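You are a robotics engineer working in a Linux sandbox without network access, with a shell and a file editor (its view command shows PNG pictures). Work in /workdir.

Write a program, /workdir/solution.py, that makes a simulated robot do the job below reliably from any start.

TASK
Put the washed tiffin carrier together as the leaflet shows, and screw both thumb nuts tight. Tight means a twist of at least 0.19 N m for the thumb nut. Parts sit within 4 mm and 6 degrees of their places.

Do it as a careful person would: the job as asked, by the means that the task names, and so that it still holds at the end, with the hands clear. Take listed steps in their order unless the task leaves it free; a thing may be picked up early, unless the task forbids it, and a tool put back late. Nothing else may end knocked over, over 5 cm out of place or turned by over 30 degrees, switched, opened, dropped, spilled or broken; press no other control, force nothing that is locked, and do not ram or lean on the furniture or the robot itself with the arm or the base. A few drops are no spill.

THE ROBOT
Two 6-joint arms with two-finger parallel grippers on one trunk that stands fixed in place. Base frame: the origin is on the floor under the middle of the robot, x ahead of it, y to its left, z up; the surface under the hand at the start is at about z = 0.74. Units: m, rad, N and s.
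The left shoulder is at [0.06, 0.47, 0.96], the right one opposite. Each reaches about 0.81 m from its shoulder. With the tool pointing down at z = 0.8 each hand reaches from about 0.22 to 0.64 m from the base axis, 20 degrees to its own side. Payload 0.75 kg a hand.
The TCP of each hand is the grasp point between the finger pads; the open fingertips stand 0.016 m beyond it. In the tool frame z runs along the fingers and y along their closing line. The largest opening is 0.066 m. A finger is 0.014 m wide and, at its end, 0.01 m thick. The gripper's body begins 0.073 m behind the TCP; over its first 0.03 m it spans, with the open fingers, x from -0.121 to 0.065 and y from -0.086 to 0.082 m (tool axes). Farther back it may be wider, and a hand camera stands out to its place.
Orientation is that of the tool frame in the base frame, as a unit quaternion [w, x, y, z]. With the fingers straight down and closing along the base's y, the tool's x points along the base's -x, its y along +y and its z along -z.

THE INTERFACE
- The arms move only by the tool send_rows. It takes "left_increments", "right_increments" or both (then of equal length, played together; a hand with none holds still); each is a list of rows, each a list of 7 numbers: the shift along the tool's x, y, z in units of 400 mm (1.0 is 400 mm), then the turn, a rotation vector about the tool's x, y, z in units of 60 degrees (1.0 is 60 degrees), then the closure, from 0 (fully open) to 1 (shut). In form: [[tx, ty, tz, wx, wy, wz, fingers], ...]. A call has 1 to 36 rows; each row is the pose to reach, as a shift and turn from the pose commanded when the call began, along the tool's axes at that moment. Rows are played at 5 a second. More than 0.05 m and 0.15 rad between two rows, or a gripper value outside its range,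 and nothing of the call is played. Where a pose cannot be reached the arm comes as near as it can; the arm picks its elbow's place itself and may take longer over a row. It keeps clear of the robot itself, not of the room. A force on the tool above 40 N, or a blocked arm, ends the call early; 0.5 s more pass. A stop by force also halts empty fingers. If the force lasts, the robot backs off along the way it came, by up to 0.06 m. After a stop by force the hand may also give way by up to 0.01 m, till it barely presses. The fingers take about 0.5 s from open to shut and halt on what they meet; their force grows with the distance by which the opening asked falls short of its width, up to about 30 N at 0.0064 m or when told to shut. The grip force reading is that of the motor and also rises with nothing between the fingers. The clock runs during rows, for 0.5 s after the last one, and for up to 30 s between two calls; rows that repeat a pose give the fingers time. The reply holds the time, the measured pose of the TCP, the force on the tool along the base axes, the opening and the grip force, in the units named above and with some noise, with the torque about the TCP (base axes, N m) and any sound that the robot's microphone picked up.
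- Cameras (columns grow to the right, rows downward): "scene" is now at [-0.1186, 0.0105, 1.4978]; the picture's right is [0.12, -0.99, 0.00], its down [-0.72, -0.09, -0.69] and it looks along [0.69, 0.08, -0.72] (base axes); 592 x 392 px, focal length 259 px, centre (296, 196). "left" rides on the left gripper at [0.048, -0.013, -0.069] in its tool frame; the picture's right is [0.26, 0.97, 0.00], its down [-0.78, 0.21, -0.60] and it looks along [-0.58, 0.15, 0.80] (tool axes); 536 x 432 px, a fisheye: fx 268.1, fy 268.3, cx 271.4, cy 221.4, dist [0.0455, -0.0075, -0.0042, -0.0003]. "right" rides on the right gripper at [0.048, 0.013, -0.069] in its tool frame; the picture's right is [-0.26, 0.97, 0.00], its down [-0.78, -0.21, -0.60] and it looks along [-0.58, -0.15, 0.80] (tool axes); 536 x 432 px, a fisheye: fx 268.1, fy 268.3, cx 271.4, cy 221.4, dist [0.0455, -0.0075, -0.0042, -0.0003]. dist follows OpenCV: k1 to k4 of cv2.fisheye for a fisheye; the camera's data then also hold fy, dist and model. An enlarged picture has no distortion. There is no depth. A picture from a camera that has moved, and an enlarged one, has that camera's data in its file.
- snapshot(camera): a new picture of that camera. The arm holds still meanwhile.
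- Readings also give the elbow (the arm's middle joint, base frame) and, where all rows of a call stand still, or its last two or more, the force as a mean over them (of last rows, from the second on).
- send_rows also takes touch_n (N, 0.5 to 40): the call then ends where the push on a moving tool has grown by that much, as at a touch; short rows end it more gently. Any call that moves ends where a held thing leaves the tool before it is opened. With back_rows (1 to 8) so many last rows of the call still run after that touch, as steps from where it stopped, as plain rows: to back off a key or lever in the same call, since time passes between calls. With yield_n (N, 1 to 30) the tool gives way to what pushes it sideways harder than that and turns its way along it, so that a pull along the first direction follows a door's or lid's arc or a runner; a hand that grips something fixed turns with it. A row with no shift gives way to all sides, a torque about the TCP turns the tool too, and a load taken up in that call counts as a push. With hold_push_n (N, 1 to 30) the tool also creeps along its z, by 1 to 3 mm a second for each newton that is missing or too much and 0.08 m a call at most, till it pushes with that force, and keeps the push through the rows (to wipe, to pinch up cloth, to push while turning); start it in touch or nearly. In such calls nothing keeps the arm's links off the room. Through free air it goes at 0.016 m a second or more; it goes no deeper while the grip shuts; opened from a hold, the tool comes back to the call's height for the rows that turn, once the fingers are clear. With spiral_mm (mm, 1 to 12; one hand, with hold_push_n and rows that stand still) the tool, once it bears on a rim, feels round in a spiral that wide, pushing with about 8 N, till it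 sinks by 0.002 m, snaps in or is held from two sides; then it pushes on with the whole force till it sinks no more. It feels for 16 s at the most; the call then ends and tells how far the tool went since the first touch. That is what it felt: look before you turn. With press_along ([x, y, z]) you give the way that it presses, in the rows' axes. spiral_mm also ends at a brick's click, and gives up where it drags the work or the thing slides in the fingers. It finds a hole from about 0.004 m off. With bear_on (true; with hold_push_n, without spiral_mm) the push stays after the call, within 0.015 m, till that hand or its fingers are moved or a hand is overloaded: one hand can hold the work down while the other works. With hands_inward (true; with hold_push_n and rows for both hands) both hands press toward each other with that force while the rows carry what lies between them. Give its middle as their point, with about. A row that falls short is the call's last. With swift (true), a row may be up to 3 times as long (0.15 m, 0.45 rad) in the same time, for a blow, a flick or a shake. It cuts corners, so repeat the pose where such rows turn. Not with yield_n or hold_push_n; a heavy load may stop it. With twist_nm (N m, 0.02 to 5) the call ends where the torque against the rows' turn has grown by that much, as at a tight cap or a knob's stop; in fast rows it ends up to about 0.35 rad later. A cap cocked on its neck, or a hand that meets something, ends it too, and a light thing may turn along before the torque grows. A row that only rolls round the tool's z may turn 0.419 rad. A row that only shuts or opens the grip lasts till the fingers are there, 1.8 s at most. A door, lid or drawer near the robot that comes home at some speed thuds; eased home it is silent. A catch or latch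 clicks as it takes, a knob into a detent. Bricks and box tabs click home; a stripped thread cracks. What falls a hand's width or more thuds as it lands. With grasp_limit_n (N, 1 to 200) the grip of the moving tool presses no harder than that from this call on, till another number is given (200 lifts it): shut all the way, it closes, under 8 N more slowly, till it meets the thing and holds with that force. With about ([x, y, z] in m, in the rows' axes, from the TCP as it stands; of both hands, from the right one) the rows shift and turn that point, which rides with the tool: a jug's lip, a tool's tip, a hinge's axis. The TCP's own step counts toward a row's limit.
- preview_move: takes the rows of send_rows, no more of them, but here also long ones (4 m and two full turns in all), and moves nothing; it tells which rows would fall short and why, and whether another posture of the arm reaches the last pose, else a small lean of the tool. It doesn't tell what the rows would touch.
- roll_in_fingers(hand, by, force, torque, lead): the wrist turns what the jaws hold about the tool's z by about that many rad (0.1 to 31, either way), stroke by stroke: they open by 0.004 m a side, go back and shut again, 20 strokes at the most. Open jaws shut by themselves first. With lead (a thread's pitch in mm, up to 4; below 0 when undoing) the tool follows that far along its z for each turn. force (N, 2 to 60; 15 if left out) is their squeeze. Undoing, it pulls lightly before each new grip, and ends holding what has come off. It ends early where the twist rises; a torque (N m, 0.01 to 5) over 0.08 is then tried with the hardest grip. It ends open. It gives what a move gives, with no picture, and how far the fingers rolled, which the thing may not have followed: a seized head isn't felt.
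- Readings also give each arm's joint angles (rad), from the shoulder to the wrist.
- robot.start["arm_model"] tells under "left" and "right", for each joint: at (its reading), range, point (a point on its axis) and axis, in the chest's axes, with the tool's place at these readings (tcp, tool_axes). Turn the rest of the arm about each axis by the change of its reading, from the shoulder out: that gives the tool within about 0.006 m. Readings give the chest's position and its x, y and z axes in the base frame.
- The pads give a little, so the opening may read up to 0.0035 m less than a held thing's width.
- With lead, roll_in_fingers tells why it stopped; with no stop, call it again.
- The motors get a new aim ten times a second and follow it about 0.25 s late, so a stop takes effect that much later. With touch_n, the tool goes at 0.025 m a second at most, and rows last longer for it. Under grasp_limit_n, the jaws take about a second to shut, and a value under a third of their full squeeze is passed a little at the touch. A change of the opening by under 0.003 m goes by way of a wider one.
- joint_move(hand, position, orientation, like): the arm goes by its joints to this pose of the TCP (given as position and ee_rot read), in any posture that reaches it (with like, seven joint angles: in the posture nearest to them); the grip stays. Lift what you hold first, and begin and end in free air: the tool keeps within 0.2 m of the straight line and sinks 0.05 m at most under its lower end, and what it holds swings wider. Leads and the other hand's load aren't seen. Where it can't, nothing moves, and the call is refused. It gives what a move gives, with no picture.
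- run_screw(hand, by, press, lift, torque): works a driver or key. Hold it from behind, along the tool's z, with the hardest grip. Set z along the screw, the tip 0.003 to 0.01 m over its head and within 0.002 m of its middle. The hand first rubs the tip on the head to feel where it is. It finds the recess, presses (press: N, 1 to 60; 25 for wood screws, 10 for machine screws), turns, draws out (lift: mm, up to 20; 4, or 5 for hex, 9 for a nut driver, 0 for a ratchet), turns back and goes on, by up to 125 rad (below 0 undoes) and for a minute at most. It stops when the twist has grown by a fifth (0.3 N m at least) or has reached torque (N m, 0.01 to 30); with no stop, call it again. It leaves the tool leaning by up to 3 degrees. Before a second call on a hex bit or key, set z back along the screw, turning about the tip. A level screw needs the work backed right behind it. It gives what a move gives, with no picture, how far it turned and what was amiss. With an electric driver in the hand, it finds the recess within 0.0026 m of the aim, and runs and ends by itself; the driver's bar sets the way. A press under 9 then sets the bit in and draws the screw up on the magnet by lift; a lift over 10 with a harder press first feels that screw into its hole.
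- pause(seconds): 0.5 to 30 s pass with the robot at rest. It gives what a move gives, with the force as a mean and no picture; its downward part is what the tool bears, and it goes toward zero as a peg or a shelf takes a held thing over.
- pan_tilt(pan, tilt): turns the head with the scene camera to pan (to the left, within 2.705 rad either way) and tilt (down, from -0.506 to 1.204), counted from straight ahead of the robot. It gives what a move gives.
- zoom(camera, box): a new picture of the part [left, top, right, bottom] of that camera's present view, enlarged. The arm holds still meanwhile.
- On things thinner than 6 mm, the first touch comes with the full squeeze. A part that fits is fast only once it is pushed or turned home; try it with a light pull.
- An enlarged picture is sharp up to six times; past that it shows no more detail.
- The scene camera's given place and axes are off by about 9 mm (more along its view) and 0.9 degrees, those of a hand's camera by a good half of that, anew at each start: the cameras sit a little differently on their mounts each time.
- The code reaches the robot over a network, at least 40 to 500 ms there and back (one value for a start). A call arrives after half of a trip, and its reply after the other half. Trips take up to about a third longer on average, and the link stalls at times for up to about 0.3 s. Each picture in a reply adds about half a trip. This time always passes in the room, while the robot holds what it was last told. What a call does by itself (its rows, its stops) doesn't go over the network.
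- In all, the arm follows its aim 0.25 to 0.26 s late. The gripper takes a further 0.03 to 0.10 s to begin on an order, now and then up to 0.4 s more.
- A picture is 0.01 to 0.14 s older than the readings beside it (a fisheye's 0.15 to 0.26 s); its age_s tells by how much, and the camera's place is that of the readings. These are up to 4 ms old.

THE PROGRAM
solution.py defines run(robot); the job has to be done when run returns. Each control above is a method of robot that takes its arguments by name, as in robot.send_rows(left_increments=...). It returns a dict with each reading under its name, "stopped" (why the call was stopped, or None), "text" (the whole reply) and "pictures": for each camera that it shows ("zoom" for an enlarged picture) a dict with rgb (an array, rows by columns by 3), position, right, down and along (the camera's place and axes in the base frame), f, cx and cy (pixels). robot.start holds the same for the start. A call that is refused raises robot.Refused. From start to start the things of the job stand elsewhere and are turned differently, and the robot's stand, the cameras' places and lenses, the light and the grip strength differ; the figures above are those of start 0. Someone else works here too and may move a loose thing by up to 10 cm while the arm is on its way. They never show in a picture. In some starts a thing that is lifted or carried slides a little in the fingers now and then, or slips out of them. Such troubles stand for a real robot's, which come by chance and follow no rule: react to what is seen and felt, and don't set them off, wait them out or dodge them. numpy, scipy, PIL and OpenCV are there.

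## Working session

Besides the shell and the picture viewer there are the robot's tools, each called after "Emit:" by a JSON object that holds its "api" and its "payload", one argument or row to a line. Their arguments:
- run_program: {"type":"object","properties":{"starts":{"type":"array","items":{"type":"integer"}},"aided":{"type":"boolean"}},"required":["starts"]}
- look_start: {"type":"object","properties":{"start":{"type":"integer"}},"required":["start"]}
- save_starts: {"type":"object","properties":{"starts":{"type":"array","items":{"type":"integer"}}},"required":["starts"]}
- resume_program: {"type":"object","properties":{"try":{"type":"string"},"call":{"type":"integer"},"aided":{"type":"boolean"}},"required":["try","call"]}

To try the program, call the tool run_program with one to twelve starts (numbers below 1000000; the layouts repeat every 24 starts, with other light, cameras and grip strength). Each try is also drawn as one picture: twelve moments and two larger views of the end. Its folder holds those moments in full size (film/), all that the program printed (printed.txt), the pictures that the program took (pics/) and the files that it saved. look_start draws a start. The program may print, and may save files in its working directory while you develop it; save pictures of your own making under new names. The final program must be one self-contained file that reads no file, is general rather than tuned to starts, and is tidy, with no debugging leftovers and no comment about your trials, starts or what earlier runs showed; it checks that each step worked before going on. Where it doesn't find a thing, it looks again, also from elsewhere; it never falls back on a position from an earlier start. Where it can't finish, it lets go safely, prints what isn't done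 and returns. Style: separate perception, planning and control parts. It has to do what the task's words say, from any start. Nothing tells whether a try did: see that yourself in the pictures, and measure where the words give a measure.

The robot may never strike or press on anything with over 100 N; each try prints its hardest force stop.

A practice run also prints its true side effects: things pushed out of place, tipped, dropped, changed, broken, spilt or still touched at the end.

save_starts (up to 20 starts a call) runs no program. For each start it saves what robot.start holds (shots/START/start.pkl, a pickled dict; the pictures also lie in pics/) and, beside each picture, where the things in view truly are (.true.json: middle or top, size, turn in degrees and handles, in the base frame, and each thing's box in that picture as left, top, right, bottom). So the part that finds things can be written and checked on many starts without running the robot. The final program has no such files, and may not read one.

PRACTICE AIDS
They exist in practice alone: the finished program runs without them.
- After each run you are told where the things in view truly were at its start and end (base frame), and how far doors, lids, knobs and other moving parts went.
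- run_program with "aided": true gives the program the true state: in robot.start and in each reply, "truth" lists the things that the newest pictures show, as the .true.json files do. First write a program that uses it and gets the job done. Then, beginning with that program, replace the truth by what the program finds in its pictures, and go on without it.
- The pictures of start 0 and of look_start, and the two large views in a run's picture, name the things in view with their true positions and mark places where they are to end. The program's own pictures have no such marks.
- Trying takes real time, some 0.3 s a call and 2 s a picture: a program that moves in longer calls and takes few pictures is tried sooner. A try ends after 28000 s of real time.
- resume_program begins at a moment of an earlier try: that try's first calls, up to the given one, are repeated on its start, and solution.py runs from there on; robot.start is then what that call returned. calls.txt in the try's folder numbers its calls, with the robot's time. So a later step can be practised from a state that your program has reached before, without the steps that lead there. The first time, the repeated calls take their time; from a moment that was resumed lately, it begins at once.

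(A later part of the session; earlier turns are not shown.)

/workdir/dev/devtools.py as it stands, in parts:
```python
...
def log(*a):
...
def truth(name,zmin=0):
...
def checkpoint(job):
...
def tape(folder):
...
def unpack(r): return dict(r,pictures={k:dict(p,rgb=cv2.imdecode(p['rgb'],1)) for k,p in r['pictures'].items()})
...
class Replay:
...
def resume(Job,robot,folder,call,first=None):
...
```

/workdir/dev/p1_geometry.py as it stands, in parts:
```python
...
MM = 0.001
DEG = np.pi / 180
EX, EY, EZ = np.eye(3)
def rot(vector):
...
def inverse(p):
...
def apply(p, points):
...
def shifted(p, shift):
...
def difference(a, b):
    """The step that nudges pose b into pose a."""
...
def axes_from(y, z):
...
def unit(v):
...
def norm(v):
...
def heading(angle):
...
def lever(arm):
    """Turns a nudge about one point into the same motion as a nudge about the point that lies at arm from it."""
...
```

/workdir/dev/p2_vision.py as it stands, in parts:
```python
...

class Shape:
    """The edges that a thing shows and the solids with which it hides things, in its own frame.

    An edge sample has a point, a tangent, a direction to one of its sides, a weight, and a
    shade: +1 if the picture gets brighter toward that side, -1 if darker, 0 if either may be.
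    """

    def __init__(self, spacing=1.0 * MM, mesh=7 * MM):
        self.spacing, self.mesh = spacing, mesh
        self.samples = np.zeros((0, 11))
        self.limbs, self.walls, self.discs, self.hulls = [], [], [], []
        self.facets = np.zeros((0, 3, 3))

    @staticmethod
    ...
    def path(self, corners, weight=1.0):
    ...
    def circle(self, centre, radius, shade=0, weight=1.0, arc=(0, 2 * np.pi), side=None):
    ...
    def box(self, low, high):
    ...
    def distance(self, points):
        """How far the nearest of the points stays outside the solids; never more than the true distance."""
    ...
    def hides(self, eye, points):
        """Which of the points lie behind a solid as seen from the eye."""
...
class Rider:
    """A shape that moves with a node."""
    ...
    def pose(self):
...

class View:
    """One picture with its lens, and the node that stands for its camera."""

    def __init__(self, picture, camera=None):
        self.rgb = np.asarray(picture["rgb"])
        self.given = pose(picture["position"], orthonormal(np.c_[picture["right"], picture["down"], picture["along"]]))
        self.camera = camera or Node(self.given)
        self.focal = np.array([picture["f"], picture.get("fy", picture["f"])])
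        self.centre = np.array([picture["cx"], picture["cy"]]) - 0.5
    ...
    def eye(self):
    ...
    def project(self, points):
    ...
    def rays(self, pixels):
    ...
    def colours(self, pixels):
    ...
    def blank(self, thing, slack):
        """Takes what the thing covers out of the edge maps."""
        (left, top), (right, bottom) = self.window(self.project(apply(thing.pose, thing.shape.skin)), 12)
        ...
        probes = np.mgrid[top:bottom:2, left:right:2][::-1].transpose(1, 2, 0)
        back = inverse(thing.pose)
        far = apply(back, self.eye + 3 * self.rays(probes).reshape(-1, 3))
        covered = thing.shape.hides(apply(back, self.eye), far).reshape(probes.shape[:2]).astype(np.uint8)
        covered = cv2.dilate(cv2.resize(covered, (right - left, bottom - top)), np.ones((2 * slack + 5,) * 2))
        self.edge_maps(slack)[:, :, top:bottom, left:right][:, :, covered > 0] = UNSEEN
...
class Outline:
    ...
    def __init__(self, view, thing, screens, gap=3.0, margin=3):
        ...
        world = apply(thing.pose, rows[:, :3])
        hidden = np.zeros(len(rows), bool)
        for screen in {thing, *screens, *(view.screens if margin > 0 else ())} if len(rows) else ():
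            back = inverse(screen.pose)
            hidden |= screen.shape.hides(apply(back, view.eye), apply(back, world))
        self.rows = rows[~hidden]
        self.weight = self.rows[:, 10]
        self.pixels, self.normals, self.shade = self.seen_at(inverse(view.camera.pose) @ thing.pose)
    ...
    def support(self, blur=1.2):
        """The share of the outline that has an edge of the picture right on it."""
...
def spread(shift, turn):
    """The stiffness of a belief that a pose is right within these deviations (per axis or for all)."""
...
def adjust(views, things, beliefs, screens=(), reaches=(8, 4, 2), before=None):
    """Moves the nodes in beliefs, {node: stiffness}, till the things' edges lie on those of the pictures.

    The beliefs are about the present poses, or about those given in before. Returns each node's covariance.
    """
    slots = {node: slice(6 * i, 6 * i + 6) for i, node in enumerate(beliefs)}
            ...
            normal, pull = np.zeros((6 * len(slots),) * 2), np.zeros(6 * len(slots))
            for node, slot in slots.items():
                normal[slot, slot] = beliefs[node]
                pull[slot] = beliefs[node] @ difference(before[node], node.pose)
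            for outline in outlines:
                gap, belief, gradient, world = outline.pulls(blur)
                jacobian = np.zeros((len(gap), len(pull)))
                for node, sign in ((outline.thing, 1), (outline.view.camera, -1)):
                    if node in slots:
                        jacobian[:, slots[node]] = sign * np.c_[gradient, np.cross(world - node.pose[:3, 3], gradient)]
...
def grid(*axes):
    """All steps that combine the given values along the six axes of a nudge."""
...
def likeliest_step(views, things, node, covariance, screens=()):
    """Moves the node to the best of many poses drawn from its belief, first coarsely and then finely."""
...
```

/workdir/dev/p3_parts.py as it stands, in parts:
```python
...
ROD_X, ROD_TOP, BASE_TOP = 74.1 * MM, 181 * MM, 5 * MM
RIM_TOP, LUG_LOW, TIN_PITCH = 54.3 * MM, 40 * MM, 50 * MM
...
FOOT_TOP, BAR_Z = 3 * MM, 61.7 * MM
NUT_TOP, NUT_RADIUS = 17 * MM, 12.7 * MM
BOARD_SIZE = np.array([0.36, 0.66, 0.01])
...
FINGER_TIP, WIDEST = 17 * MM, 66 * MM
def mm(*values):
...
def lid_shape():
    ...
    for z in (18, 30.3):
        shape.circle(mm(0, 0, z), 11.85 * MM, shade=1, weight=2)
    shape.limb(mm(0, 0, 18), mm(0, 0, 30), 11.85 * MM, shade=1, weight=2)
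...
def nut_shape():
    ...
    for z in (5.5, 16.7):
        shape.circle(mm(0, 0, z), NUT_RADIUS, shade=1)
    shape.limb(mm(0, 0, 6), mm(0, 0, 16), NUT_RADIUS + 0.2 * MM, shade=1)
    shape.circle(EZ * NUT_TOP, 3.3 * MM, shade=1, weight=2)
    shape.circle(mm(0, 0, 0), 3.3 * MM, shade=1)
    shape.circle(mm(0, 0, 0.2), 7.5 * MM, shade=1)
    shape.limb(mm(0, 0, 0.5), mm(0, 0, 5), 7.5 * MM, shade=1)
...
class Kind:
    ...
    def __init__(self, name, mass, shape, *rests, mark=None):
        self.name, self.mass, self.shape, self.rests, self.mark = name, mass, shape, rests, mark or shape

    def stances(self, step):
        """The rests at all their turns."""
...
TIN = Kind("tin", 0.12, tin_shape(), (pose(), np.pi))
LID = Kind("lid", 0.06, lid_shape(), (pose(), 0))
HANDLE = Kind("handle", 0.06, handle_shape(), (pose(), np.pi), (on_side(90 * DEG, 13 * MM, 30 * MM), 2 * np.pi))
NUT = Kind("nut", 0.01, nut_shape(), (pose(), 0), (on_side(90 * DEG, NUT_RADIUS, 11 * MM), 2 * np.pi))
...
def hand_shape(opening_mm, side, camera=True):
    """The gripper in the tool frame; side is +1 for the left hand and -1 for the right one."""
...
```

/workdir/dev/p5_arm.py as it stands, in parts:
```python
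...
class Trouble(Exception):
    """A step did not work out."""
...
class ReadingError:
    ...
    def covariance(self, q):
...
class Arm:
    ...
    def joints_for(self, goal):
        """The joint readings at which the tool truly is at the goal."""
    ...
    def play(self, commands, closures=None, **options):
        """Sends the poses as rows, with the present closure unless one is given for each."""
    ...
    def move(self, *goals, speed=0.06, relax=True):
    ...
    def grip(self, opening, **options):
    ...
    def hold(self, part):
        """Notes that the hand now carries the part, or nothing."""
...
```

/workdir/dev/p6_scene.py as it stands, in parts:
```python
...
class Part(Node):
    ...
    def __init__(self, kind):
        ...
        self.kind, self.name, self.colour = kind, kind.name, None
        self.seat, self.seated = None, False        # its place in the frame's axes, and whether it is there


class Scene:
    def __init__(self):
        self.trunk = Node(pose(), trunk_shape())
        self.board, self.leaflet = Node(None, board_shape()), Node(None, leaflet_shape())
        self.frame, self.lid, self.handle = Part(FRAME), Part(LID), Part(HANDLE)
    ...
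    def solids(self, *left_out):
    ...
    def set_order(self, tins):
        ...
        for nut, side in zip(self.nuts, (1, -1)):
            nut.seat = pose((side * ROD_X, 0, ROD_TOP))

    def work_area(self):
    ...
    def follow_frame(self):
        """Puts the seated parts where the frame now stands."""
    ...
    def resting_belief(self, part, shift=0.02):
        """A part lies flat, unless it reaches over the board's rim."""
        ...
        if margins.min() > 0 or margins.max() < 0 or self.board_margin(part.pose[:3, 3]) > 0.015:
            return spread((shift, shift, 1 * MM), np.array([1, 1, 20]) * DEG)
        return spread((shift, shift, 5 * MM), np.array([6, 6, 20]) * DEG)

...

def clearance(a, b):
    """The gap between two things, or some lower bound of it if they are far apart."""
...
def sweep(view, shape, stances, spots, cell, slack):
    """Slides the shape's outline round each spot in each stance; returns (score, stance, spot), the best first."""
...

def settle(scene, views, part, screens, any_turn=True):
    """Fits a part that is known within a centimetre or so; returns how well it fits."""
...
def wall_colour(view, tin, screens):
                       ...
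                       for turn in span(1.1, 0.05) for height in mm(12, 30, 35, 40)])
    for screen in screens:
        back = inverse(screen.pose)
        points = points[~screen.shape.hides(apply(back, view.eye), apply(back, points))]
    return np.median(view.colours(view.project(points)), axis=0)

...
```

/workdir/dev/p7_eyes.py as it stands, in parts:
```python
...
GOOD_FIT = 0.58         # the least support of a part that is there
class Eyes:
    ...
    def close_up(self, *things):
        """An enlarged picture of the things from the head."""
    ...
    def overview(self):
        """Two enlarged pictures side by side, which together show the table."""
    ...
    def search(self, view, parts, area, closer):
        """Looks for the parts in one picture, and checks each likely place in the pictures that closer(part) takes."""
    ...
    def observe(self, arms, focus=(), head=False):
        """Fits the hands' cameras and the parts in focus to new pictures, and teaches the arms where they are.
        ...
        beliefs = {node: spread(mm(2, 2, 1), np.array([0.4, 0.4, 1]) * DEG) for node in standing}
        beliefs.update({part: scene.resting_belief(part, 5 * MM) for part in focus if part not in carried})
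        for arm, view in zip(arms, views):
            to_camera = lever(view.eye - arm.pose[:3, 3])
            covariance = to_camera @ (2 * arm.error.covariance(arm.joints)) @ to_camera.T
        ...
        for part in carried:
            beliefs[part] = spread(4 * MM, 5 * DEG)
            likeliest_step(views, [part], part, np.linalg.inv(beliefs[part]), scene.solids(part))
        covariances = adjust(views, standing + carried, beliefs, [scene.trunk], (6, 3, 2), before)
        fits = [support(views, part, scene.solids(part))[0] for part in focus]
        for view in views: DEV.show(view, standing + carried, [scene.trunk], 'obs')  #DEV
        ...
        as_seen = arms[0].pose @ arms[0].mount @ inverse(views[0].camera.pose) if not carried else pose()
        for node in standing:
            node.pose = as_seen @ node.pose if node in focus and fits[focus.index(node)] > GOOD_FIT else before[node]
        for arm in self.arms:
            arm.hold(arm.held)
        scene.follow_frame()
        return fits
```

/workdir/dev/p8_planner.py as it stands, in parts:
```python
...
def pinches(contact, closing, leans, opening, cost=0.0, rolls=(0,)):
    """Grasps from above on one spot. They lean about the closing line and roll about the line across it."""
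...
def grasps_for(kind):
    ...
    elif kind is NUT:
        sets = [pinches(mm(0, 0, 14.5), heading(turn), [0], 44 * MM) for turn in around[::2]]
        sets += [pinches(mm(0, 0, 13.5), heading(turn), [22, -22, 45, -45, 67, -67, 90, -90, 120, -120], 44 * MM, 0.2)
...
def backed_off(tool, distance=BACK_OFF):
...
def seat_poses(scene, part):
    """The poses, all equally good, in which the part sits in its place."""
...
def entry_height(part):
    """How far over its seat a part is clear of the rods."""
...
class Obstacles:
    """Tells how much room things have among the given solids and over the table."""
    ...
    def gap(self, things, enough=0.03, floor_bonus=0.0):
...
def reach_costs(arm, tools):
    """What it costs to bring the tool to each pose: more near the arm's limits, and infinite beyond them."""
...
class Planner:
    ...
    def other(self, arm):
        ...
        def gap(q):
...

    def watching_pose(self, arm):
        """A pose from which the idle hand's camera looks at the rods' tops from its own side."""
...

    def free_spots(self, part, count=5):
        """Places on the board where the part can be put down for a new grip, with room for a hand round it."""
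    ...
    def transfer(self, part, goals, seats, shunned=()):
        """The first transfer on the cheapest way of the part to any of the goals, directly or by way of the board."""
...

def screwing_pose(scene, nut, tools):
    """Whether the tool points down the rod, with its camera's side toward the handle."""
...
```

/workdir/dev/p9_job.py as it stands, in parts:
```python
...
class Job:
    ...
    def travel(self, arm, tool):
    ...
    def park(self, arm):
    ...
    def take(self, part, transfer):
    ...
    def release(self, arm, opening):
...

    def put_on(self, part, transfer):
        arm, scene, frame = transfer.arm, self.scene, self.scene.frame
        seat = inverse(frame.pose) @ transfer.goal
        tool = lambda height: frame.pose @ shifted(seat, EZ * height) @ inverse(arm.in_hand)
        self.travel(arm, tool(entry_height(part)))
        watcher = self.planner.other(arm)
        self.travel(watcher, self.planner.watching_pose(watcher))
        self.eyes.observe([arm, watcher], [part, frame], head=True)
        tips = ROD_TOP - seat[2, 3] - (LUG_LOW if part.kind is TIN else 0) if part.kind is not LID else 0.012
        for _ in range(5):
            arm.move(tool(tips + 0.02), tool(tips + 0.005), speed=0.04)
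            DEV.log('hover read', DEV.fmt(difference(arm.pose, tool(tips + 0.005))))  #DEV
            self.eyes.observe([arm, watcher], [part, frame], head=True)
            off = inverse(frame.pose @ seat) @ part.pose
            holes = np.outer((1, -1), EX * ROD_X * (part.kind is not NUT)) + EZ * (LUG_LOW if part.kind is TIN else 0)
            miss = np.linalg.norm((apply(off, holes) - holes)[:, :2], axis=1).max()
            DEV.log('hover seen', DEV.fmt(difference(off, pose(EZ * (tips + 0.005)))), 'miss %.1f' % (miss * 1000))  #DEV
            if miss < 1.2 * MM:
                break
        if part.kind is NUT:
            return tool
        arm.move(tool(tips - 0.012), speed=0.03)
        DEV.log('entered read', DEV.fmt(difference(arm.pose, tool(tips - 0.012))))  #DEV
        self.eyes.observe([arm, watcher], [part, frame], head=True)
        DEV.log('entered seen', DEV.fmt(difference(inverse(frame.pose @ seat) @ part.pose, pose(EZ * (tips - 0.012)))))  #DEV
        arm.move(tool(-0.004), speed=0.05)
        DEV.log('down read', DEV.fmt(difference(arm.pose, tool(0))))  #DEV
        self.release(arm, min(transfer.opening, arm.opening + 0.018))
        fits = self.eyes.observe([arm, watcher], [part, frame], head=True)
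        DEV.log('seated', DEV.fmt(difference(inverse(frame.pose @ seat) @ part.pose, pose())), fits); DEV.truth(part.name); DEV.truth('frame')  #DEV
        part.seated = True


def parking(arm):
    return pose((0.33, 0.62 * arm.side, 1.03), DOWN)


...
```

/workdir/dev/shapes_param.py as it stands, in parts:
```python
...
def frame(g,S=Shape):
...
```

```bash
cd /workdir/dev
python3 - <<'EOF'
import re
s=open('p2_vision.py').read()
s=s.replace('''    The beliefs are about the present poses, or about those given in before. Returns each node's covariance.
''','''    The beliefs are about the present poses, or about those given in before, where a Rider ties
    a node to another one. Returns each node's covariance.
''')
s=s.replace('''            for node, slot in slots.items():
                normal[slot, slot] = beliefs[node]
                pull[slot] = beliefs[node] @ difference(before[node], node.pose)
''','''            for node, slot in slots.items():
                expected, rows = before[node], np.eye(len(pull))[slot]
                if isinstance(expected, Rider):
                    rows[:, slots[expected.carrier]] = -lever(node.pose[:3, 3] - expected.carrier.pose[:3, 3])
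                    expected = expected.pose
                normal += rows.T @ beliefs[node] @ rows
                pull += rows.T @ beliefs[node] @ difference(expected, node.pose)
''')
open('p2_vision.py','w').write(s)
EOF
cat > t_clear.py <<'EOF'
from p3_parts import *
H=HANDLE.shape
fine=Shape(mesh=1.5*MM); 
for k in (1,-1):
    fine.box(mm(k*34.2,-13,0),mm(k*36.5,13,72)); 
for tcp in (20,23.5,26):
  for op in (25,31,34,40):
    row=[]
    for yaw in (0,15,25,30,35,40,45):
        tool=pose(mm(74.1,0,3+tcp),np.diag([-1.,1,-1])@rot(EZ*yaw*DEG))
        row.append(hand_shape(op,1).distance(apply(inverse(tool),fine.skin))*1000)
    print(tcp,op,np.round(row,1))
EOF
python3 t_clear.py
```

```text
20 25 [15.  10.9  6.6  4.2  1.5 -1.3 -4.3]
20 31 [15.  10.9  6.6  4.2  1.5 -1.3 -4.3]
20 34 [15.  10.9  6.6  4.2  1.5 -1.3 -4.3]
20 40 [15.  10.9  6.6  4.2  1.5 -1.3 -4.3]
23.5 25 [16.2 11.7  7.4  4.9  2.3 -0.5 -3.4]
23.5 31 [16.2 11.7  7.4  4.9  2.3 -0.5 -3.5]
23.5 34 [16.2 11.7  7.4  4.9  2.3 -0.5 -3.5]
23.5 40 [16.2 11.7  7.4  4.9  2.3 -0.5 -3.5]
26 25 [16.7 12.2  7.9  5.5  2.8 -0.  -2.7]
26 31 [16.7 12.2  7.9  5.5  2.8 -0.  -3. ]
26 34 [16.7 12.2  7.9  5.5  2.8 -0.  -3. ]
26 40 [16.7 12.2  7.9  5.5  2.8 -0.  -3. ]
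```

```bash
cd /workdir/dev; python3 - <<'EOF'
s=open('p7_eyes.py').read()
s=s.replace('''        for arm, view in zip(arms, views):
            to_camera = lever''','''        for part in scene.parts:
            if part.seated:
                before[part], beliefs[part] = Rider(scene.frame, part.seat, part.shape), seat_play(part)
        for arm, view in zip(arms, views):
            to_camera = lever''')
s=s.replace('''            beliefs[part] = spread(4 * MM, 5 * DEG)
''','''            axes = np.kron(np.eye(2), part.pose[:3, :3])
            beliefs[part] = axes @ spread(4 * MM, np.array([5, 5, 0.1 if part.kind.round else 5]) * DEG) @ axes.T
''')
s=s.replace('''        for node in standing:
            node.pose = as_seen @ node.pose if node in focus and fits[focus.index(node)] > GOOD_FIT else before[node]
        for arm in self.arms:
            arm.hold(arm.held)
        scene.follow_frame()
''','''        seen = [part for part, fit in zip(focus, fits) if fit > GOOD_FIT]
        seen += [scene.frame] * any(part.seated for part in seen)
        for node in sorted(standing, key=lambda node: isinstance(before[node], Rider)):
            expected = before[node]
            node.pose = as_seen @ node.pose if node in seen else expected.pose if isinstance(expected, Rider) else expected
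        for arm in self.arms:
            arm.hold(arm.held)
''')
s=s.replace('''        beliefs.update({part: scene.resting_belief(part, 5 * MM) for part in focus if part not in carried})
''','''        beliefs.update({part: scene.resting_belief(part, 5 * MM) for part in [scene.frame, *focus] if part in standing})
''')
open('p7_eyes.py','w').write(s)
s=open('p6_scene.py').read()
s=s.replace('''def clearance(a, b):''','''def seat_play(part):
    """How firmly a seated part keeps its place in the frame."""
    return spread(mm(0.4, 0.4, 2) if part.kind is NUT else 1.2 * MM, np.array([1.5, 1.5, 1]) * DEG)


def clearance(a, b):''')
open('p6_scene.py','w').write(s)
s=open('p3_parts.py').read()
s=s.replace('''name, mass, shape, rests, mark or shape
''','''name, mass, shape, rests, mark or shape
        self.round = not rests[0][1]
''')
s=s.replace('NUT_TOP, NUT_RADIUS = 17 * MM, 12.7 * MM','NUT_TOP, NUT_RADIUS, NUT_GRIP = 17 * MM, 12.7 * MM, 23 * MM\nTHREAD_START, THREAD_END, THREAD_PITCH = 175 * MM, 168 * MM, 1 * MM')
open('p3_parts.py','w').write(s)
s=open('p8_planner.py').read()
s=s.replace('pinches(mm(0, 0, 14.5), heading(turn), [0], 44 * MM)','pinches(EZ * (NUT_GRIP - 6 * MM), heading(turn), [0], 44 * MM)')
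s=s.replace('''def screwing_pose(scene, nut, tools):''','''def nut_tool(scene, nut, lean=0.0):
    """The tool's pose on a nut that sits on its rod: the camera's side toward the handle, the wrist leaning away from it."""
    side = np.sign(nut.seat[0, 3])
    along = rot(EY * side * lean) @ -EZ
    contact = nut.seat[:3, 3] + EZ * (NUT_GRIP - 6 * MM - 3 * MM * np.sin(lean))
    return scene.frame.pose @ pose(contact - 6 * MM * along, axes_from(side * EY, along))


def screwing_pose(scene, nut, tools):''')
open('p8_planner.py','w').write(s)
s=open('p9_job.py').read()
s=s.replace('''

def parking(arm):''','''
    def strokes(self, arm, count, **options):
        """Turns the nut between the open fingers, which begin and end in the middle of their sweep."""
        start, commands, closures = arm.command, [], []
        for stroke in range(count):
            for share, opening in ((-0.4, LOOSE), (-1, LOOSE), (-1, LOOSE), (-1, 0), (-0.35, 0), (0.35, 0), (1, 0), (1, 0), (1, LOOSE), (0.4, LOOSE)):
                sunk = (stroke + ((share + 1) / 2 if not opening else share > 0)) * STROKE / (2 * np.pi) * THREAD_PITCH
                commands.append(start @ pose(EZ * sunk, rot(EZ * share * STROKE / 2)))
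                closures.append(1 - opening / WIDEST)
        arm.play(np.array(commands + [start @ pose(EZ * sunk)] * 2), closures + closures[-1:] * 2, **options)


STROKE, LOOSE = 2 * np.pi / 7, 34 * MM


def parking(arm):''')
open('p9_job.py','w').write(s)
EOF
cat > ../solution.py <<'EOF'
import sys,os; os.environ['OMP_NUM_THREADS']=os.environ['OPENBLAS_NUM_THREADS']='1'; sys.path.insert(0,'/workdir/dev')
from p9_job import *
def run(robot):
    job=DEV.resume(Job,robot,'020_start0',270,'016_start0'); S=job.scene; E=job.eyes; L=job.link; fr=S.frame; left,right=job.arms
    DEV.log([ (n.pose[:3,3].round(3), n.seat[:3,3]) for n in S.nuts])
    A,B=sorted(S.nuts,key=lambda n:-n.pose[2,3])
    left.grip(LOOSE); A.seat[2,3]=0.170; A.seated=True; S.follow_frame()
    DEV.log(E.observe([left,right],[A],head=True), (inverse(fr.pose)@A.pose)[:3,3]*1000); DEV.truth('nut'); DEV.truth('frame')
    left.move(backed_off(left.pose)); job.park(left); job.park(right)
    E.search(E.overview(),[B],S.work_area(),lambda part:[E.close_up(part)])
    t=job.planner.transfer(B,seat_poses(S,B),True); arm=t.arm
    job.take(B,t); tool=job.put_on(B,t); watcher=job.planner.other(arm)
    arm.move(tool(THREAD_START-ROD_TOP-0.002),speed=0.02)
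    E.observe([arm,watcher],[B,fr],head=True); DEV.log('entered',(inverse(fr.pose)@B.pose)[:3,3]*1000); DEV.truth('nut')
    arm.grip(LOOSE); arm.hold(None); B.seat[2,3]=THREAD_START; B.seated=True
    for turn in range(5):
        fit=E.observe([arm,watcher],[B],head=True)
        DEV.log('turn',turn,fit,(inverse(fr.pose)@B.pose)[:3,3]*1000,'tool off',DEV.fmt(difference(arm.pose,nut_tool(S,B)))); DEV.truth('nut',0.85); DEV.truth('frame')
        off=difference(arm.pose,nut_tool(S,B))
        if norm(off[:3])>0.001 or norm(off[3:])>2*DEG: arm.move(nut_tool(S,B),speed=0.02)
        job.strokes(arm,3); job.strokes(arm,2); job.strokes(arm,2); B.seat[2,3]-=THREAD_PITCH
    fit=E.observe([arm,watcher],[B],head=True)
    DEV.log('end',fit,(inverse(fr.pose)@B.pose)[:3,3]*1000,'tool off',DEV.fmt(difference(arm.pose,nut_tool(S,B)))); DEV.truth('nut',0.85); DEV.truth('frame'); DEV.truth('handle')
    DEV.checkpoint(job)
EOF
```

```text
(no output)
```

Emit:
{"api": "resume_program", "payload": {
  "try": "020_start0",
  "call": 270,
  "aided": true
}}

```text
start 0: the program crashed; ended at 885 s after 18 calls; force stops 0; side effects: tiffin nut0 is still touched; picture: runs/021_start0/film.png
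truly, at the start (base frame, m): carrier frame middle [0.379, 0.065, 0.841], turned -90.0 degrees; food tin middle [0.56, -0.151, 0.777], turned 89.0 degrees; food tin middle [0.264, 0.29, 0.777], turned -68.0 degrees; food tin middle [0.539, 0.342, 0.777], turned 63.0 degrees; tin lid middle [0.274, -0.193, 0.766], turned 95.0 degrees; carrying handle middle [0.524, 0.065, 0.786], turned -87.0 degrees; thumb nut middle [0.248, -0.093, 0.758], turned 86.0 degrees; thumb nut middle [0.22, 0.145, 0.758], turned -110.0 degrees; brown draining board middle [0.399, 0.065, 0.745], turned -90.0 degrees; tiffin carrier leaflet middle [0.767, 0.111, 0.873], turned -87.0 degrees
truly, at the end (base frame, m): carrier frame middle [0.365, 0.046, 0.841], turned -98.0 degrees; food tin middle [0.364, 0.045, 0.783], turned 82.0 degrees; food tin middle [0.365, 0.045, 0.833], turned 83.0 degrees; food tin middle [0.365, 0.046, 0.883], turned 83.0 degrees; tin lid middle [0.365, 0.046, 0.921], turned -9.0 degrees; carrying handle middle [0.366, 0.045, 0.951], turned -98.0 degrees; thumb nut middle [0.247, -0.094, 0.799], turned 86.0 degrees; thumb nut middle [0.375, 0.119, 0.928], turned -74.0 degrees; brown draining board middle [0.399, 0.065, 0.745], turned -90.0 degrees
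   likely nut [(0.75, 0), (0.6, 90), (0.61, 93), (0.58, 0), (0.6, 90)]
  nut sweep 0.00 fit 0.70 [ 0.243 -0.097  0.75 ]
   plan nut [(1, 4, 0, 15)] [np.float64(0.0), np.float64(0.38)] 4
Traceback (most recent call last):
  File "solution.py", line 12, in run
    job.take(B,t); tool=job.put_on(B,t); watcher=job.planner.other(arm)
    ~~~~~~~~^^^^^
  File "/workdir/dev/p9_job.py", line 66, in take
    raise Trouble(f"the {part.name} did not come with the hand")
p5_arm.Trouble: the nut did not come with the hand
```

```bash
cd /workdir/runs/021_start0; cut -c1-200 log.txt; ls ov; python3 /workdir/dev/mont.py /workdir/tmp/m.png 3 536 ov/*.jpg
```

```text
 837.0 #270 [(array([0.368, 0.103, 0.926]), array([0.0741, 0.    , 0.181 ])), (array([ 0.243, -0.097,  0.75 ]), array([-0.0741,  0.    ,  0.181 ]))]
 839.1 #274    picture 1
 839.1 #274    picture 2
 839.1 #274    picture 3
 839.1 #274 obs left surprise   -0.5   -2.4   -1.3 |  0.27  -0.08   0.13 fit 0.56 of 542 [0.34]
 839.1 #274 obs right surprise   -0.7    0.1   -1.1 | -0.11  -0.18   0.16 fit 0.63 of 1106 [0.34]
 839.1 #274 [0.34404258584698494] [ 7.41000000e+01 -6.66133815e-13  1.70000000e+02]
 839.1 #274    truth thumb nut [0.248, -0.093, 0.758] 86.0 0 [0.75, 0.767]
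 839.1 #274    truth thumb nut [0.375, 0.119, 0.928] -74.0 0 [0.92, 0.937]
 839.1 #274    truth carrier frame [0.365, 0.046, 0.841] -98.0 0 [0.75, 0.931]
 874.8 #283    picture 4
 874.8 #283 obs right surprise   -0.5   -0.7   -0.0 |  0.07   0.10  -0.03 fit 0.80 of 486 [0.74]
 879.8 #284 at grasp   -0.9   -0.5    0.3 | -0.31   0.11   0.18
 881.5 #285 gripped 0.0242 29.5   -0.6    0.0    0.5 | -0.10  -0.04   0.19
 884.1 #286 lifted 0.0242    0.6    0.1   -0.4 | -0.15  -0.02   0.40
 884.1 #288    picture 5
 884.1 #288    picture 6
 884.1 #288 obs right surprise   -0.2    1.1   -1.2 | -0.18   0.15  -0.19 fit 0.81 of 338 [0.54]
 884.1 #288 in hand   -2.0   -0.1   -0.3 |  1.04 -12.74   0.09
 884.1 #288    truth thumb nut [0.247, -0.094, 0.799] 86.0 0 [0.79, 0.808]
001_obs.jpg
002_obs.jpg
003_obs.jpg
004_obs.jpg
005_obs.jpg
006_obs.jpg
```

View /workdir/tmp/m.png

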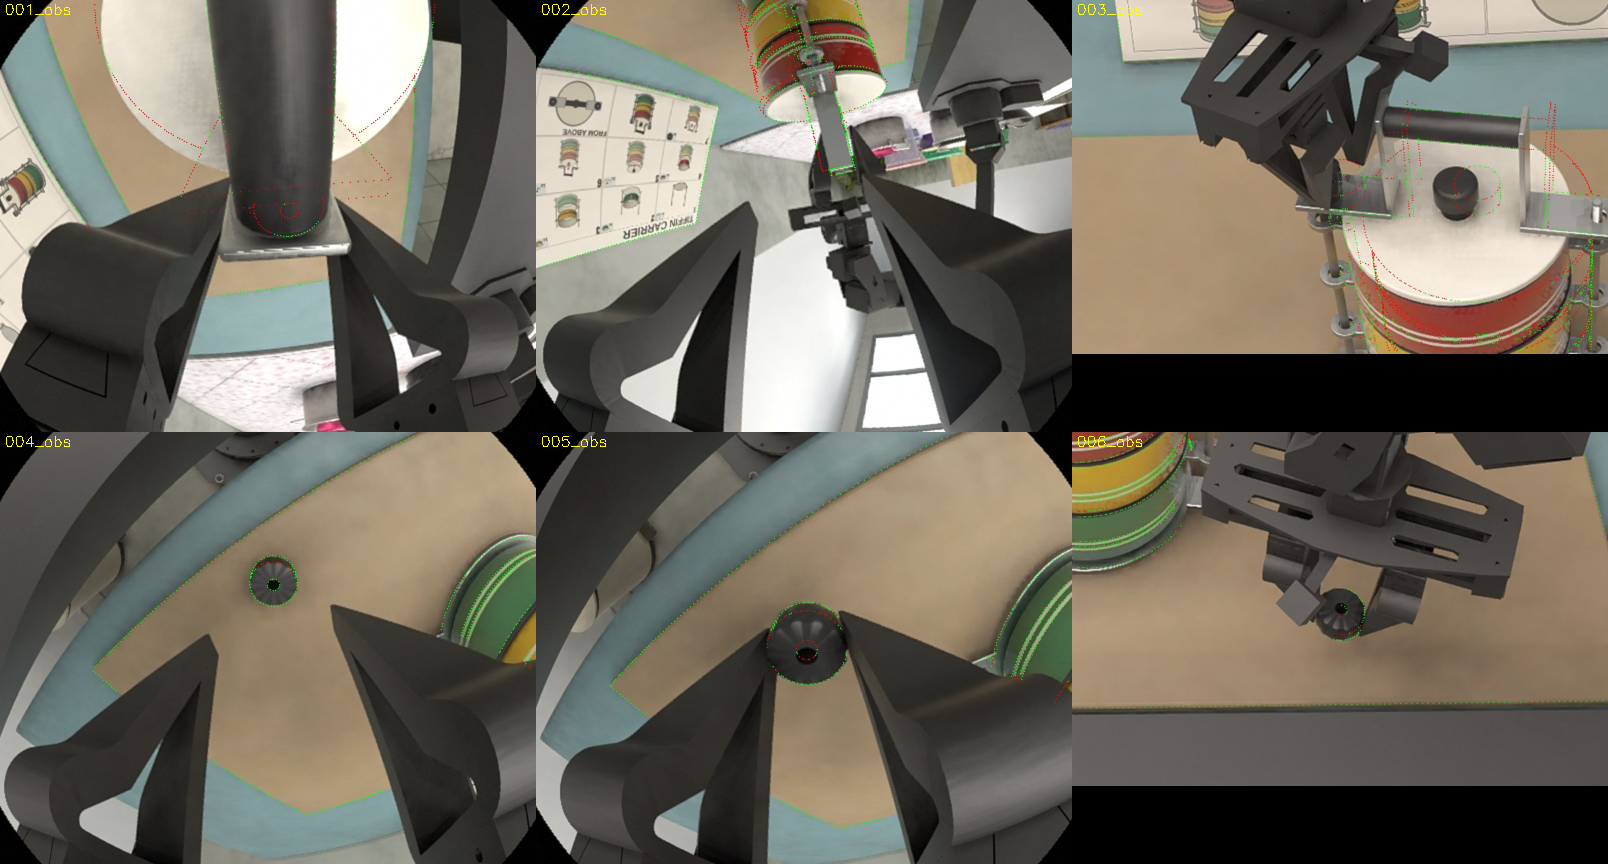

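```bash
cd /workdir/runs/021_start0; python3 -c "
import sys; sys.path.insert(0,'/workdir/dev')
import devtools as D
for f,idx in (('../020_start0',(16,)),('.',(0,1,2))):
  T=D.tape(f)
  for i in idx:
    n,a,r=T[i]
    print(f,n,r.get('time_s'),r.get('left_position'),r.get('left_ee_rot'),r.get('left_force'),r.get('left_gripper_width'), [ (t['name'][-6:],t['centre'],t.get('yaw'),t.get('tilt')) for t in r.get('truth',[]) or [] if 'frame' in t['name'] or 'nut' in t['name'] ])
print(D.tape('../020_start0')[15][2]['text'][:200])
"; sed -n '250,275p' calls.txt | tr '\n' ';'; echo; sed -n '250,275p' ../020_start0/calls.txt | tr '\n' ';'
```

```text
../020_start0 zoom None None None None None [(' frame', [0.367, 0.034, 0.841], -95.0, 0), ('mb nut', [0.248, -0.093, 0.758], 86.0, 0), ('mb nut', [0.373, 0.108, 0.928], -70.0, 0)]
. start 837.0 [0.3745, 0.1129, 0.9449] [-0.002, -0.548, 0.836, 0.037] [-1.2, 3.0, 5.4] 0.0243 [(' frame', [0.365, 0.045, 0.841], -97.0, 1), ('mb nut', [0.248, -0.093, 0.758], 86.0, 0), ('mb nut', [0.376, 0.118, 0.929], -74.0, 1)]
. send_rows 839.1 [0.3749, 0.1132, 0.9448] [-0.002, -0.548, 0.836, 0.036] [2.1, -2.7, 0.5] 0.0341 [(' frame', [0.365, 0.046, 0.841], -98.0, 0), ('mb nut', [0.248, -0.093, 0.758], 86.0, 0), ('mb nut', [0.375, 0.119, 0.928], -74.0, 0)]
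. snapshot None None None None None [(' frame', [0.365, 0.046, 0.841], -98.0, 0), ('mb nut', [0.248, -0.093, 0.758], 86.0, 0), ('mb nut', [0.375, 0.119, 0.928], -74.0, 0)]
time_s: 837.8
left_position: [0.376, 0.1128, 0.9391]
left_ee_rot: [0.001, -0.549, 0.835, 0.037]
left_force: [-0.6, 0.9, 0.1]
left_mean force: [-0.51, 0.51, -0.19]
left_wrist_torque: [-0.01, -0.34, 0.0
250 726.3 s zoom;251 734.5 s send_rows;252 734.8 s snapshot;253 735.1 s snapshot;254 735.3 s zoom;255 735.8 s zoom;256 738.0 s send_rows;257 738.2 s zoom;258 739.8 s send_rows;259 740.0 s zoom;260 749.9 s send_rows;261 759.9 s send_rows;262 769.6 s send_rows;263 779.3 s send_rows;264 789.0 s send_rows;265 798.7 s send_rows;266 808.1 s send_rows;267 817.1 s send_rows;268 827.3 s send_rows;269 836.7 s send_rows;270 837.0 s zoom;271 839.1 s send_rows;272 839.3 s snapshot;273 839.7 s snapshot;274 840.1 s zoom;275 849.2 s send_rows;
250 726.3 s zoom;251 734.5 s send_rows;252 734.8 s snapshot;253 735.1 s snapshot;254 735.3 s zoom;255 735.8 s zoom;256 738.0 s send_rows;257 738.2 s zoom;258 739.8 s send_rows;259 740.0 s zoom;260 749.9 s send_rows;261 759.9 s send_rows;262 769.6 s send_rows;263 779.3 s send_rows;264 789.1 s send_rows;265 798.8 s send_rows;266 808.6 s send_rows;267 818.3 s send_rows;268 828.0 s send_rows;269 837.8 s send_rows;270 838.0 s zoom;271 841.9 s send_rows;272 842.1 s zoom;273 846.3 s send_rows;274 846.5 s zoom;275 850.4 s send_rows;
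```

```bash
cd /workdir/runs/021_start0; ls pics | tr '\n' ' '; python3 -c "
import sys; sys.path.insert(0,'/workdir/dev')
import devtools as D,cv2,numpy as np
T=D.tape('.')
ims=[]
for n,a,r in T[1:]:
    for k,p in D.unpack(r)['pictures'].items(): ims.append((k,p['rgb'][...,::-1]))
print([k for k,_ in ims])
g=lambda im:(255*(im/255.)**0.5).astype('uint8')
a=ims[-2][1][150:280,205:335]; b=ims[-3][1][105:195,228:318]; c=ims[-1][1][150:260,240:350]
cv2.imwrite('/workdir/tmp/m.png',np.hstack([g(cv2.resize(i,(520,520),interpolation=cv2.INTER_CUBIC)) for i in (a,b,c)]))
"
```

```text
318_zoom.json 318_zoom.png 320_left.json 320_left.png 321_right.json 321_right.png 322_zoom.json 322_zoom.png 326_zoom.json 326_zoom.png 327_zoom.json 327_zoom.png 328_zoom.json 328_zoom.png 332_right.json 332_right.png 336_right.json 336_right.png 337_zoom.json 337_zoom.png ['left', 'right', 'zoom', 'zoom', 'zoom', 'zoom', 'right', 'right', 'zoom']
```

View /workdir/tmp/m.png

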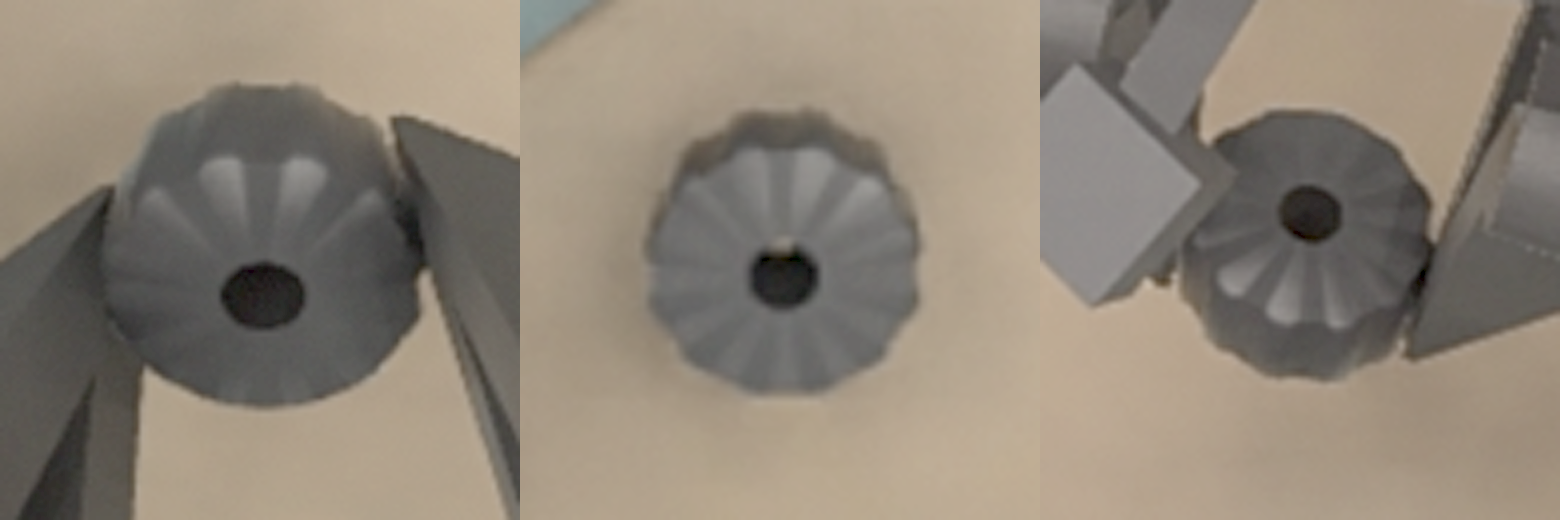

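```bash
cd /workdir/dev; python3 - <<'EOF'
s=open('p2_vision.py').read()
s=s.replace('''    shade: +1 if the picture gets brighter toward that side, -1 if darker, 0 if either may be.
''','''    shade: +1 if the picture gets brighter toward that side, -1 if darker, 0 if either may be,
    and CONTOUR for a dark thing's edge that shows only where the background lies on that side.
''')
s=s.replace('''        self.rows = rows[~hidden]
''','''        contour = rows[:, 9] == CONTOUR
        if contour.any():
            eye = apply(inverse(thing.pose), view.eye)
            hidden[contour] |= thing.shape.hides(eye, 2 * (rows[contour, :3] + 0.5 * MM * rows[contour, 6:9]) - eye)
        self.rows = rows[~hidden]
''')
s=s.replace('''

class Shape:''','''
CONTOUR = 2


class Shape:''',1)
open('p2_vision.py','w').write(s)
s=open('p3_parts.py').read()
s=s.replace('shape.circle(mm(0, 0, z), NUT_RADIUS, shade=1)','shape.circle(mm(0, 0, z), NUT_RADIUS, shade=CONTOUR)')
s=s.replace('shape.circle(EZ * NUT_TOP, 3.3 * MM, shade=1, weight=2)','shape.circle(EZ * NUT_TOP, 3.3 * MM, shade=1, weight=3)')
s=s.replace('shape.circle(mm(0, 0, 0.2), 7.5 * MM, shade=1)','shape.circle(mm(0, 0, 0.2), 7.5 * MM, shade=CONTOUR)')
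s=s.replace('shape.circle(mm(0, 0, z), 11.85 * MM, shade=1, weight=2)','shape.circle(mm(0, 0, z), 11.85 * MM, shade=CONTOUR, weight=2)')
open('p3_parts.py','w').write(s)
s=open('p7_eyes.py').read()
s=s.replace('''            likeliest_step(views, [part], part, np.linalg.inv(beliefs[part]), scene.solids(part))
''','''            likeliest_step(views, [part], part, np.linalg.inv(beliefs[part]), scene.solids(part))
            best_fit(views, part, [before[part], part.pose], beliefs[part], scene.solids(part))
''')
open('p7_eyes.py','w').write(s)
s=open('p6_scene.py').read()
s=s.replace('''def settle(scene''','''def best_fit(views, thing, starts, belief, screens):
    """Fits the thing from each of the starts, believing in the first; it stays where it fits best."""
    fits = []
    for start in starts:
        thing.pose = start
        adjust(views, [thing], {thing: belief}, screens, (8, 4, 2), before={thing: starts[0]})
        fits.append((support(views, thing, screens)[0], thing.pose))
    fit, thing.pose = max(fits, key=lambda entry: entry[0])
    return fit


def settle(scene''')
open('p6_scene.py','w').write(s)
EOF
cat > replay.py <<'EOF'
"""replay.py RUN [solution]: runs a solution against a recorded tape in /workdir/tmp/replay"""
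import sys,os,shutil,runpy,time
os.environ['OMP_NUM_THREADS']=os.environ['OPENBLAS_NUM_THREADS']='1'; sys.path.insert(0,'/workdir/dev')
import devtools as D
folder='/workdir/runs/'+sys.argv[1]; d='/workdir/tmp/replay'; shutil.rmtree(d,ignore_errors=True); os.makedirs(d); os.chdir(d)
t=time.time()
try: runpy.run_path(sys.argv[2] if len(sys.argv)>2 else folder+'/solution.py')['run'](D.Replay(folder))
except D.End as e: print('END',e)
print('took %.0f s'%(time.time()-t))
EOF
python3 replay.py 021_start0; cut -c1-200 ../tmp/replay/log.txt | tail -12;  python3 mont.py /workdir/tmp/m.png 3 536 ../tmp/replay/ov/00[456]*.jpg
```

```text
   likely nut [(0.85, 0), (0.7, 90), (0.74, 83), (0.55, 0), (0.68, 8)]
  nut sweep 0.00 fit 0.82 [ 0.243 -0.097  0.75 ]
   plan nut [(1, 4, 0, 15)] [np.float64(0.0), np.float64(0.38)] 2
END end of tape
took 15 s
 839.1 #274    truth thumb nut [0.375, 0.119, 0.928] -74.0 0 [0.92, 0.937]
 839.1 #274    truth carrier frame [0.365, 0.046, 0.841] -98.0 0 [0.75, 0.931]
 874.8 #283    picture 4
 874.8 #283 obs right surprise   -0.6   -0.7   -0.0 |  0.06   0.09  -0.03 fit 0.83 of 470 [0.84]
 879.8 #284 at grasp   -1.0   -0.4    0.3 | -0.34  -0.17  14.22
 881.5 #285 gripped 0.0242 29.5   -0.7    0.1    0.4 | -0.14  -0.34  14.22
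 884.1 #286 lifted 0.0242    0.6    0.1   -0.4 | -0.15  -0.02   0.40
 884.1 #288    picture 5
 884.1 #288    picture 6
 884.1 #288 obs right surprise   -0.3    1.8   -1.6 | -0.34   0.00  -0.18 fit 0.81 of 339 [0.78]
 884.1 #288 in hand    0.6    0.1   -0.6 | -0.66   1.57  14.12
 884.1 #288    truth thumb nut [0.247, -0.094, 0.799] 86.0 0 [0.79, 0.808]
```

```bash
cd /workdir/dev; python3 - <<'EOF'
s=open('p6_scene.py').read()
s=s.replace('''        self.seat, self.seated = None, False        # its place in the frame's axes, and whether it is there
''','''        self.seat, self.seated = None, False        # its place in the frame's axes, and whether it is there

    def belief(self, shift, turn):
        """As spread; a round part keeps its turn about its own axis, which no picture shows."""
        spin = np.r_[0, 0, 0, self.pose[:3, 2]] * self.kind.round / (0.1 * DEG)
        return spread(shift, turn) + np.outer(spin, spin)
''')
s=s.replace("return spread((shift, shift, 1 * MM), np.array([1, 1, 20]) * DEG)","return part.belief((shift, shift, 1 * MM), np.array([1, 1, 20]) * DEG)")
s=s.replace("return spread((shift, shift, 5 * MM), np.array([6, 6, 20]) * DEG)","return part.belief((shift, shift, 5 * MM), np.array([6, 6, 20]) * DEG)")
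s=s.replace("nut.seat = pose((side * ROD_X, 0, ROD_TOP))","nut.seat = pose((side * ROD_X, 0, THREAD_START))")
open('p6_scene.py','w').write(s)
s=open('p7_eyes.py').read()
s=s.replace('''            axes = np.kron(np.eye(2), part.pose[:3, :3])
            beliefs[part] = axes @ spread(4 * MM, np.array([5, 5, 0.1 if part.kind.round else 5]) * DEG) @ axes.T
''','''            beliefs[part] = part.belief(4 * MM, 5 * DEG)
''')
open('p7_eyes.py','w').write(s)
s=open('p8_planner.py').read()
old=s[s.index('    def watching_pose'):s.index('    def free_spots')]
new='''    def watching_pose(self, arm, targets):
        """A pose on the idle hand's own side from which its camera sees the targets, which lie near the rods' tops."""
        middle, poses, eyes, costs = targets.mean(0), [], [], []
        for bearing, rise, distance, dip in grid(np.arange(20, 161, 10) * DEG, np.array([10, 20, 30]) * DEG, (0.23, 0.27, 0.31),
                                                 np.array([40, 50, 60, 70]) * DEG, 0, 0)[:, :4]:
            outward = heading(arm.side * bearing)
            eyes.append(middle + distance * (outward * np.cos(rise) + EZ * np.sin(rise)))
            rotation = axes_from(np.cross(outward, EZ), -EZ * np.cos(dip) - outward * np.sin(dip))
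            poses.append(pose(eyes[-1] - rotation @ arm.mount[:3, 3], rotation))
            off_axis = np.arccos(unit(rotation @ (-0.25, 0, 1)) @ unit(middle - eyes[-1]))
            costs.append(8 * off_axis ** 2 + 3 * distance + rise + 0.6 * abs(outward @ self.scene.frame.pose[:3, 0]))
        screens = self.scene.solids(self.scene.frame, *self.scene.nuts, self.other(arm).held)
        probes = (targets[:, None] + 8 * MM * np.r_[np.eye(3)[:2], -np.eye(3)[:2]]).reshape(-1, 3)
        costs = costs + reach_costs(arm, np.array(poses))
        for k in np.flatnonzero(np.isfinite(costs)):
            costs[k] += 3 * hidden_by(screens, eyes[k], probes).mean()
        obstacles = Obstacles(self.scene, self.scene.solids() + self.other(arm).solids())
        for k in np.argsort(costs)[:np.isfinite(costs).sum()]:
            if obstacles.gap(arm.solids(arm.joints_for(poses[k])), 0.05) > 0.045:
                print('   watch', k, costs[k].round(2), (eyes[k] - middle).round(2))  #DEV
                return poses[k]
        raise Trouble(f"the {arm.name} hand finds no place to watch from")

'''
s=s.replace(old,new)
open('p8_planner.py','w').write(s)
s=open('p2_vision.py').read()
s=s.replace('''        hidden = np.zeros(len(rows), bool)
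        for screen in {thing, *screens, *(view.screens if margin > 0 else ())} if len(rows) else ():
            back = inverse(screen.pose)
            hidden |= screen.shape.hides(apply(back, view.eye), apply(back, world))
''','''        hidden = hidden_by({thing, *screens, *(view.screens if margin > 0 else ())}, view.eye, world)
''')
s=s.replace('''class View:''','''def hidden_by(screens, eye, points):
    """Which of the points lie behind any of the screens as seen from the eye."""
    hidden = np.zeros(len(points), bool)
    for screen in screens if len(points) else ():
        back = inverse(screen.pose)
        hidden |= screen.shape.hides(apply(back, eye), apply(back, points))
    return hidden


class View:''')
s=s.replace('''        back = inverse(thing.pose)
        far = apply(back, self.eye + 3 * self.rays(probes).reshape(-1, 3))
        covered = thing.shape.hides(apply(back, self.eye), far).reshape(probes.shape[:2]).astype(np.uint8)
''','''        far = self.eye + 3 * self.rays(probes).reshape(-1, 3)
        covered = hidden_by([thing], self.eye, far).reshape(probes.shape[:2]).astype(np.uint8)
''')
open('p2_vision.py','w').write(s)
s=open('p6_scene.py').read()
s=s.replace('''    for screen in screens:
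        back = inverse(screen.pose)
        points = points[~screen.shape.hides(apply(back, view.eye), apply(back, points))]
    return np.median(view.colours(view.project(points)), axis=0)''','''    return np.median(view.colours(view.project(points[~hidden_by(screens, view.eye, points)])), axis=0)''')
open('p6_scene.py','w').write(s)

s=open('p9_job.py').read()
old=s[s.index('    def put_on'):s.index('    def strokes')]
new='''    def put_on(self, part, transfer):
        arm, frame = transfer.arm, self.scene.frame
        seat, watcher = inverse(frame.pose) @ transfer.goal, self.planner.other(transfer.arm)
        tool = lambda height: frame.pose @ shifted(seat, EZ * height) @ inverse(arm.in_hand)
        holes = np.outer((1, -1), EX * ROD_X * (not part.kind.round)) + EZ * LUG_LOW * (part.kind is TIN)
        mouth = 0.012 if part.kind is LID else ROD_TOP - seat[2, 3] - holes[0, 2]
        self.travel(arm, tool(entry_height(part)))
        self.travel(watcher, self.planner.watching_pose(watcher, apply(frame.pose @ seat, holes + EZ * mouth)))

        def look(height):
            """How far the holes are off sideways, and how far they are too high."""
            fit = self.eyes.observe([arm, watcher], [part, frame], head=True)[0]
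            off = apply(inverse(frame.pose @ seat) @ part.pose, holes) - holes
            DEV.log('look', '%.1f' % (height * 1000), DEV.fmt(difference(inverse(frame.pose @ seat) @ part.pose, pose(EZ * height))), 'miss %.1f' % (np.linalg.norm(off[:, :2], axis=1).max() * 1000), 'fit %.2f' % fit)  #DEV
            return np.linalg.norm(off[:, :2], axis=1).max(), off[:, 2].max() - height

        look(entry_height(part))
        for _ in range(5):
            arm.move(tool(mouth + 0.02), tool(mouth + 0.005), speed=0.04)
            if look(mouth + 0.005)[0] < 1.2 * MM:
                break
        entered = max(mouth - 0.012, -0.002)
        arm.move(tool(entered), speed=0.03)
        look(entered)
        if part.kind is NUT:
            arm.grip(LOOSE)
            arm.hold(None)
        else:
            arm.move(tool(-0.004), speed=0.05)
            self.release(arm, min(transfer.opening, arm.opening + 0.018))
            look(0)
        DEV.truth(part.name, 0.8); DEV.truth('frame')  #DEV
        part.seated = True

'''
s=s.replace(old,new)
open('p9_job.py','w').write(s)
EOF
cat > ../solution.py <<'EOF'
import sys,os; os.environ['OMP_NUM_THREADS']=os.environ['OPENBLAS_NUM_THREADS']='1'; sys.path.insert(0,'/workdir/dev')
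from p9_job import *
def run(robot):
    job=DEV.resume(Job,robot,'016_start0',219); S=job.scene; E=job.eyes; L=job.link; fr=S.frame; left,right=job.arms
    E.search(E.overview(),S.nuts,S.work_area(),lambda part:[E.close_up(part)])
    S.nuts.sort(key=lambda n:-n.pose[1,3])
    sl=np.sign(fr.pose[1,0])
    for nut,side in zip(S.nuts,(sl,-sl)): nut.seat=pose((side*ROD_X,0,THREAD_START))
    for B in S.nuts:
        t=job.planner.transfer(B,seat_poses(S,B),True); arm=t.arm
        job.take(B,t); job.put_on(B,t); watcher=job.planner.other(arm)
        for turn in range(6):
            fit=E.observe([arm,watcher],[B,S.handle],head=True)
            DEV.log('turn',turn,np.round(fit,2),((inverse(fr.pose)@B.pose)[:3,3]*1000).round(1),'tool off',DEV.fmt(difference(arm.pose,nut_tool(S,B))),L.readings[arm.name+'_force']); DEV.truth('nut',0.85); DEV.truth('frame')
            if turn==5: break
            off=difference(arm.pose,nut_tool(S,B))
            if norm(off[:3])>0.001 or norm(off[3:])>2*DEG: arm.move(nut_tool(S,B),speed=0.02); DEV.log('moved',DEV.fmt(difference(arm.pose,nut_tool(S,B))))
            job.strokes(arm,7); B.seat[2,3]-=THREAD_PITCH
        DEV.checkpoint(job)
        if B is S.nuts[0]: arm.move(backed_off(arm.pose))
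EOF
```

```text
(no output)
```

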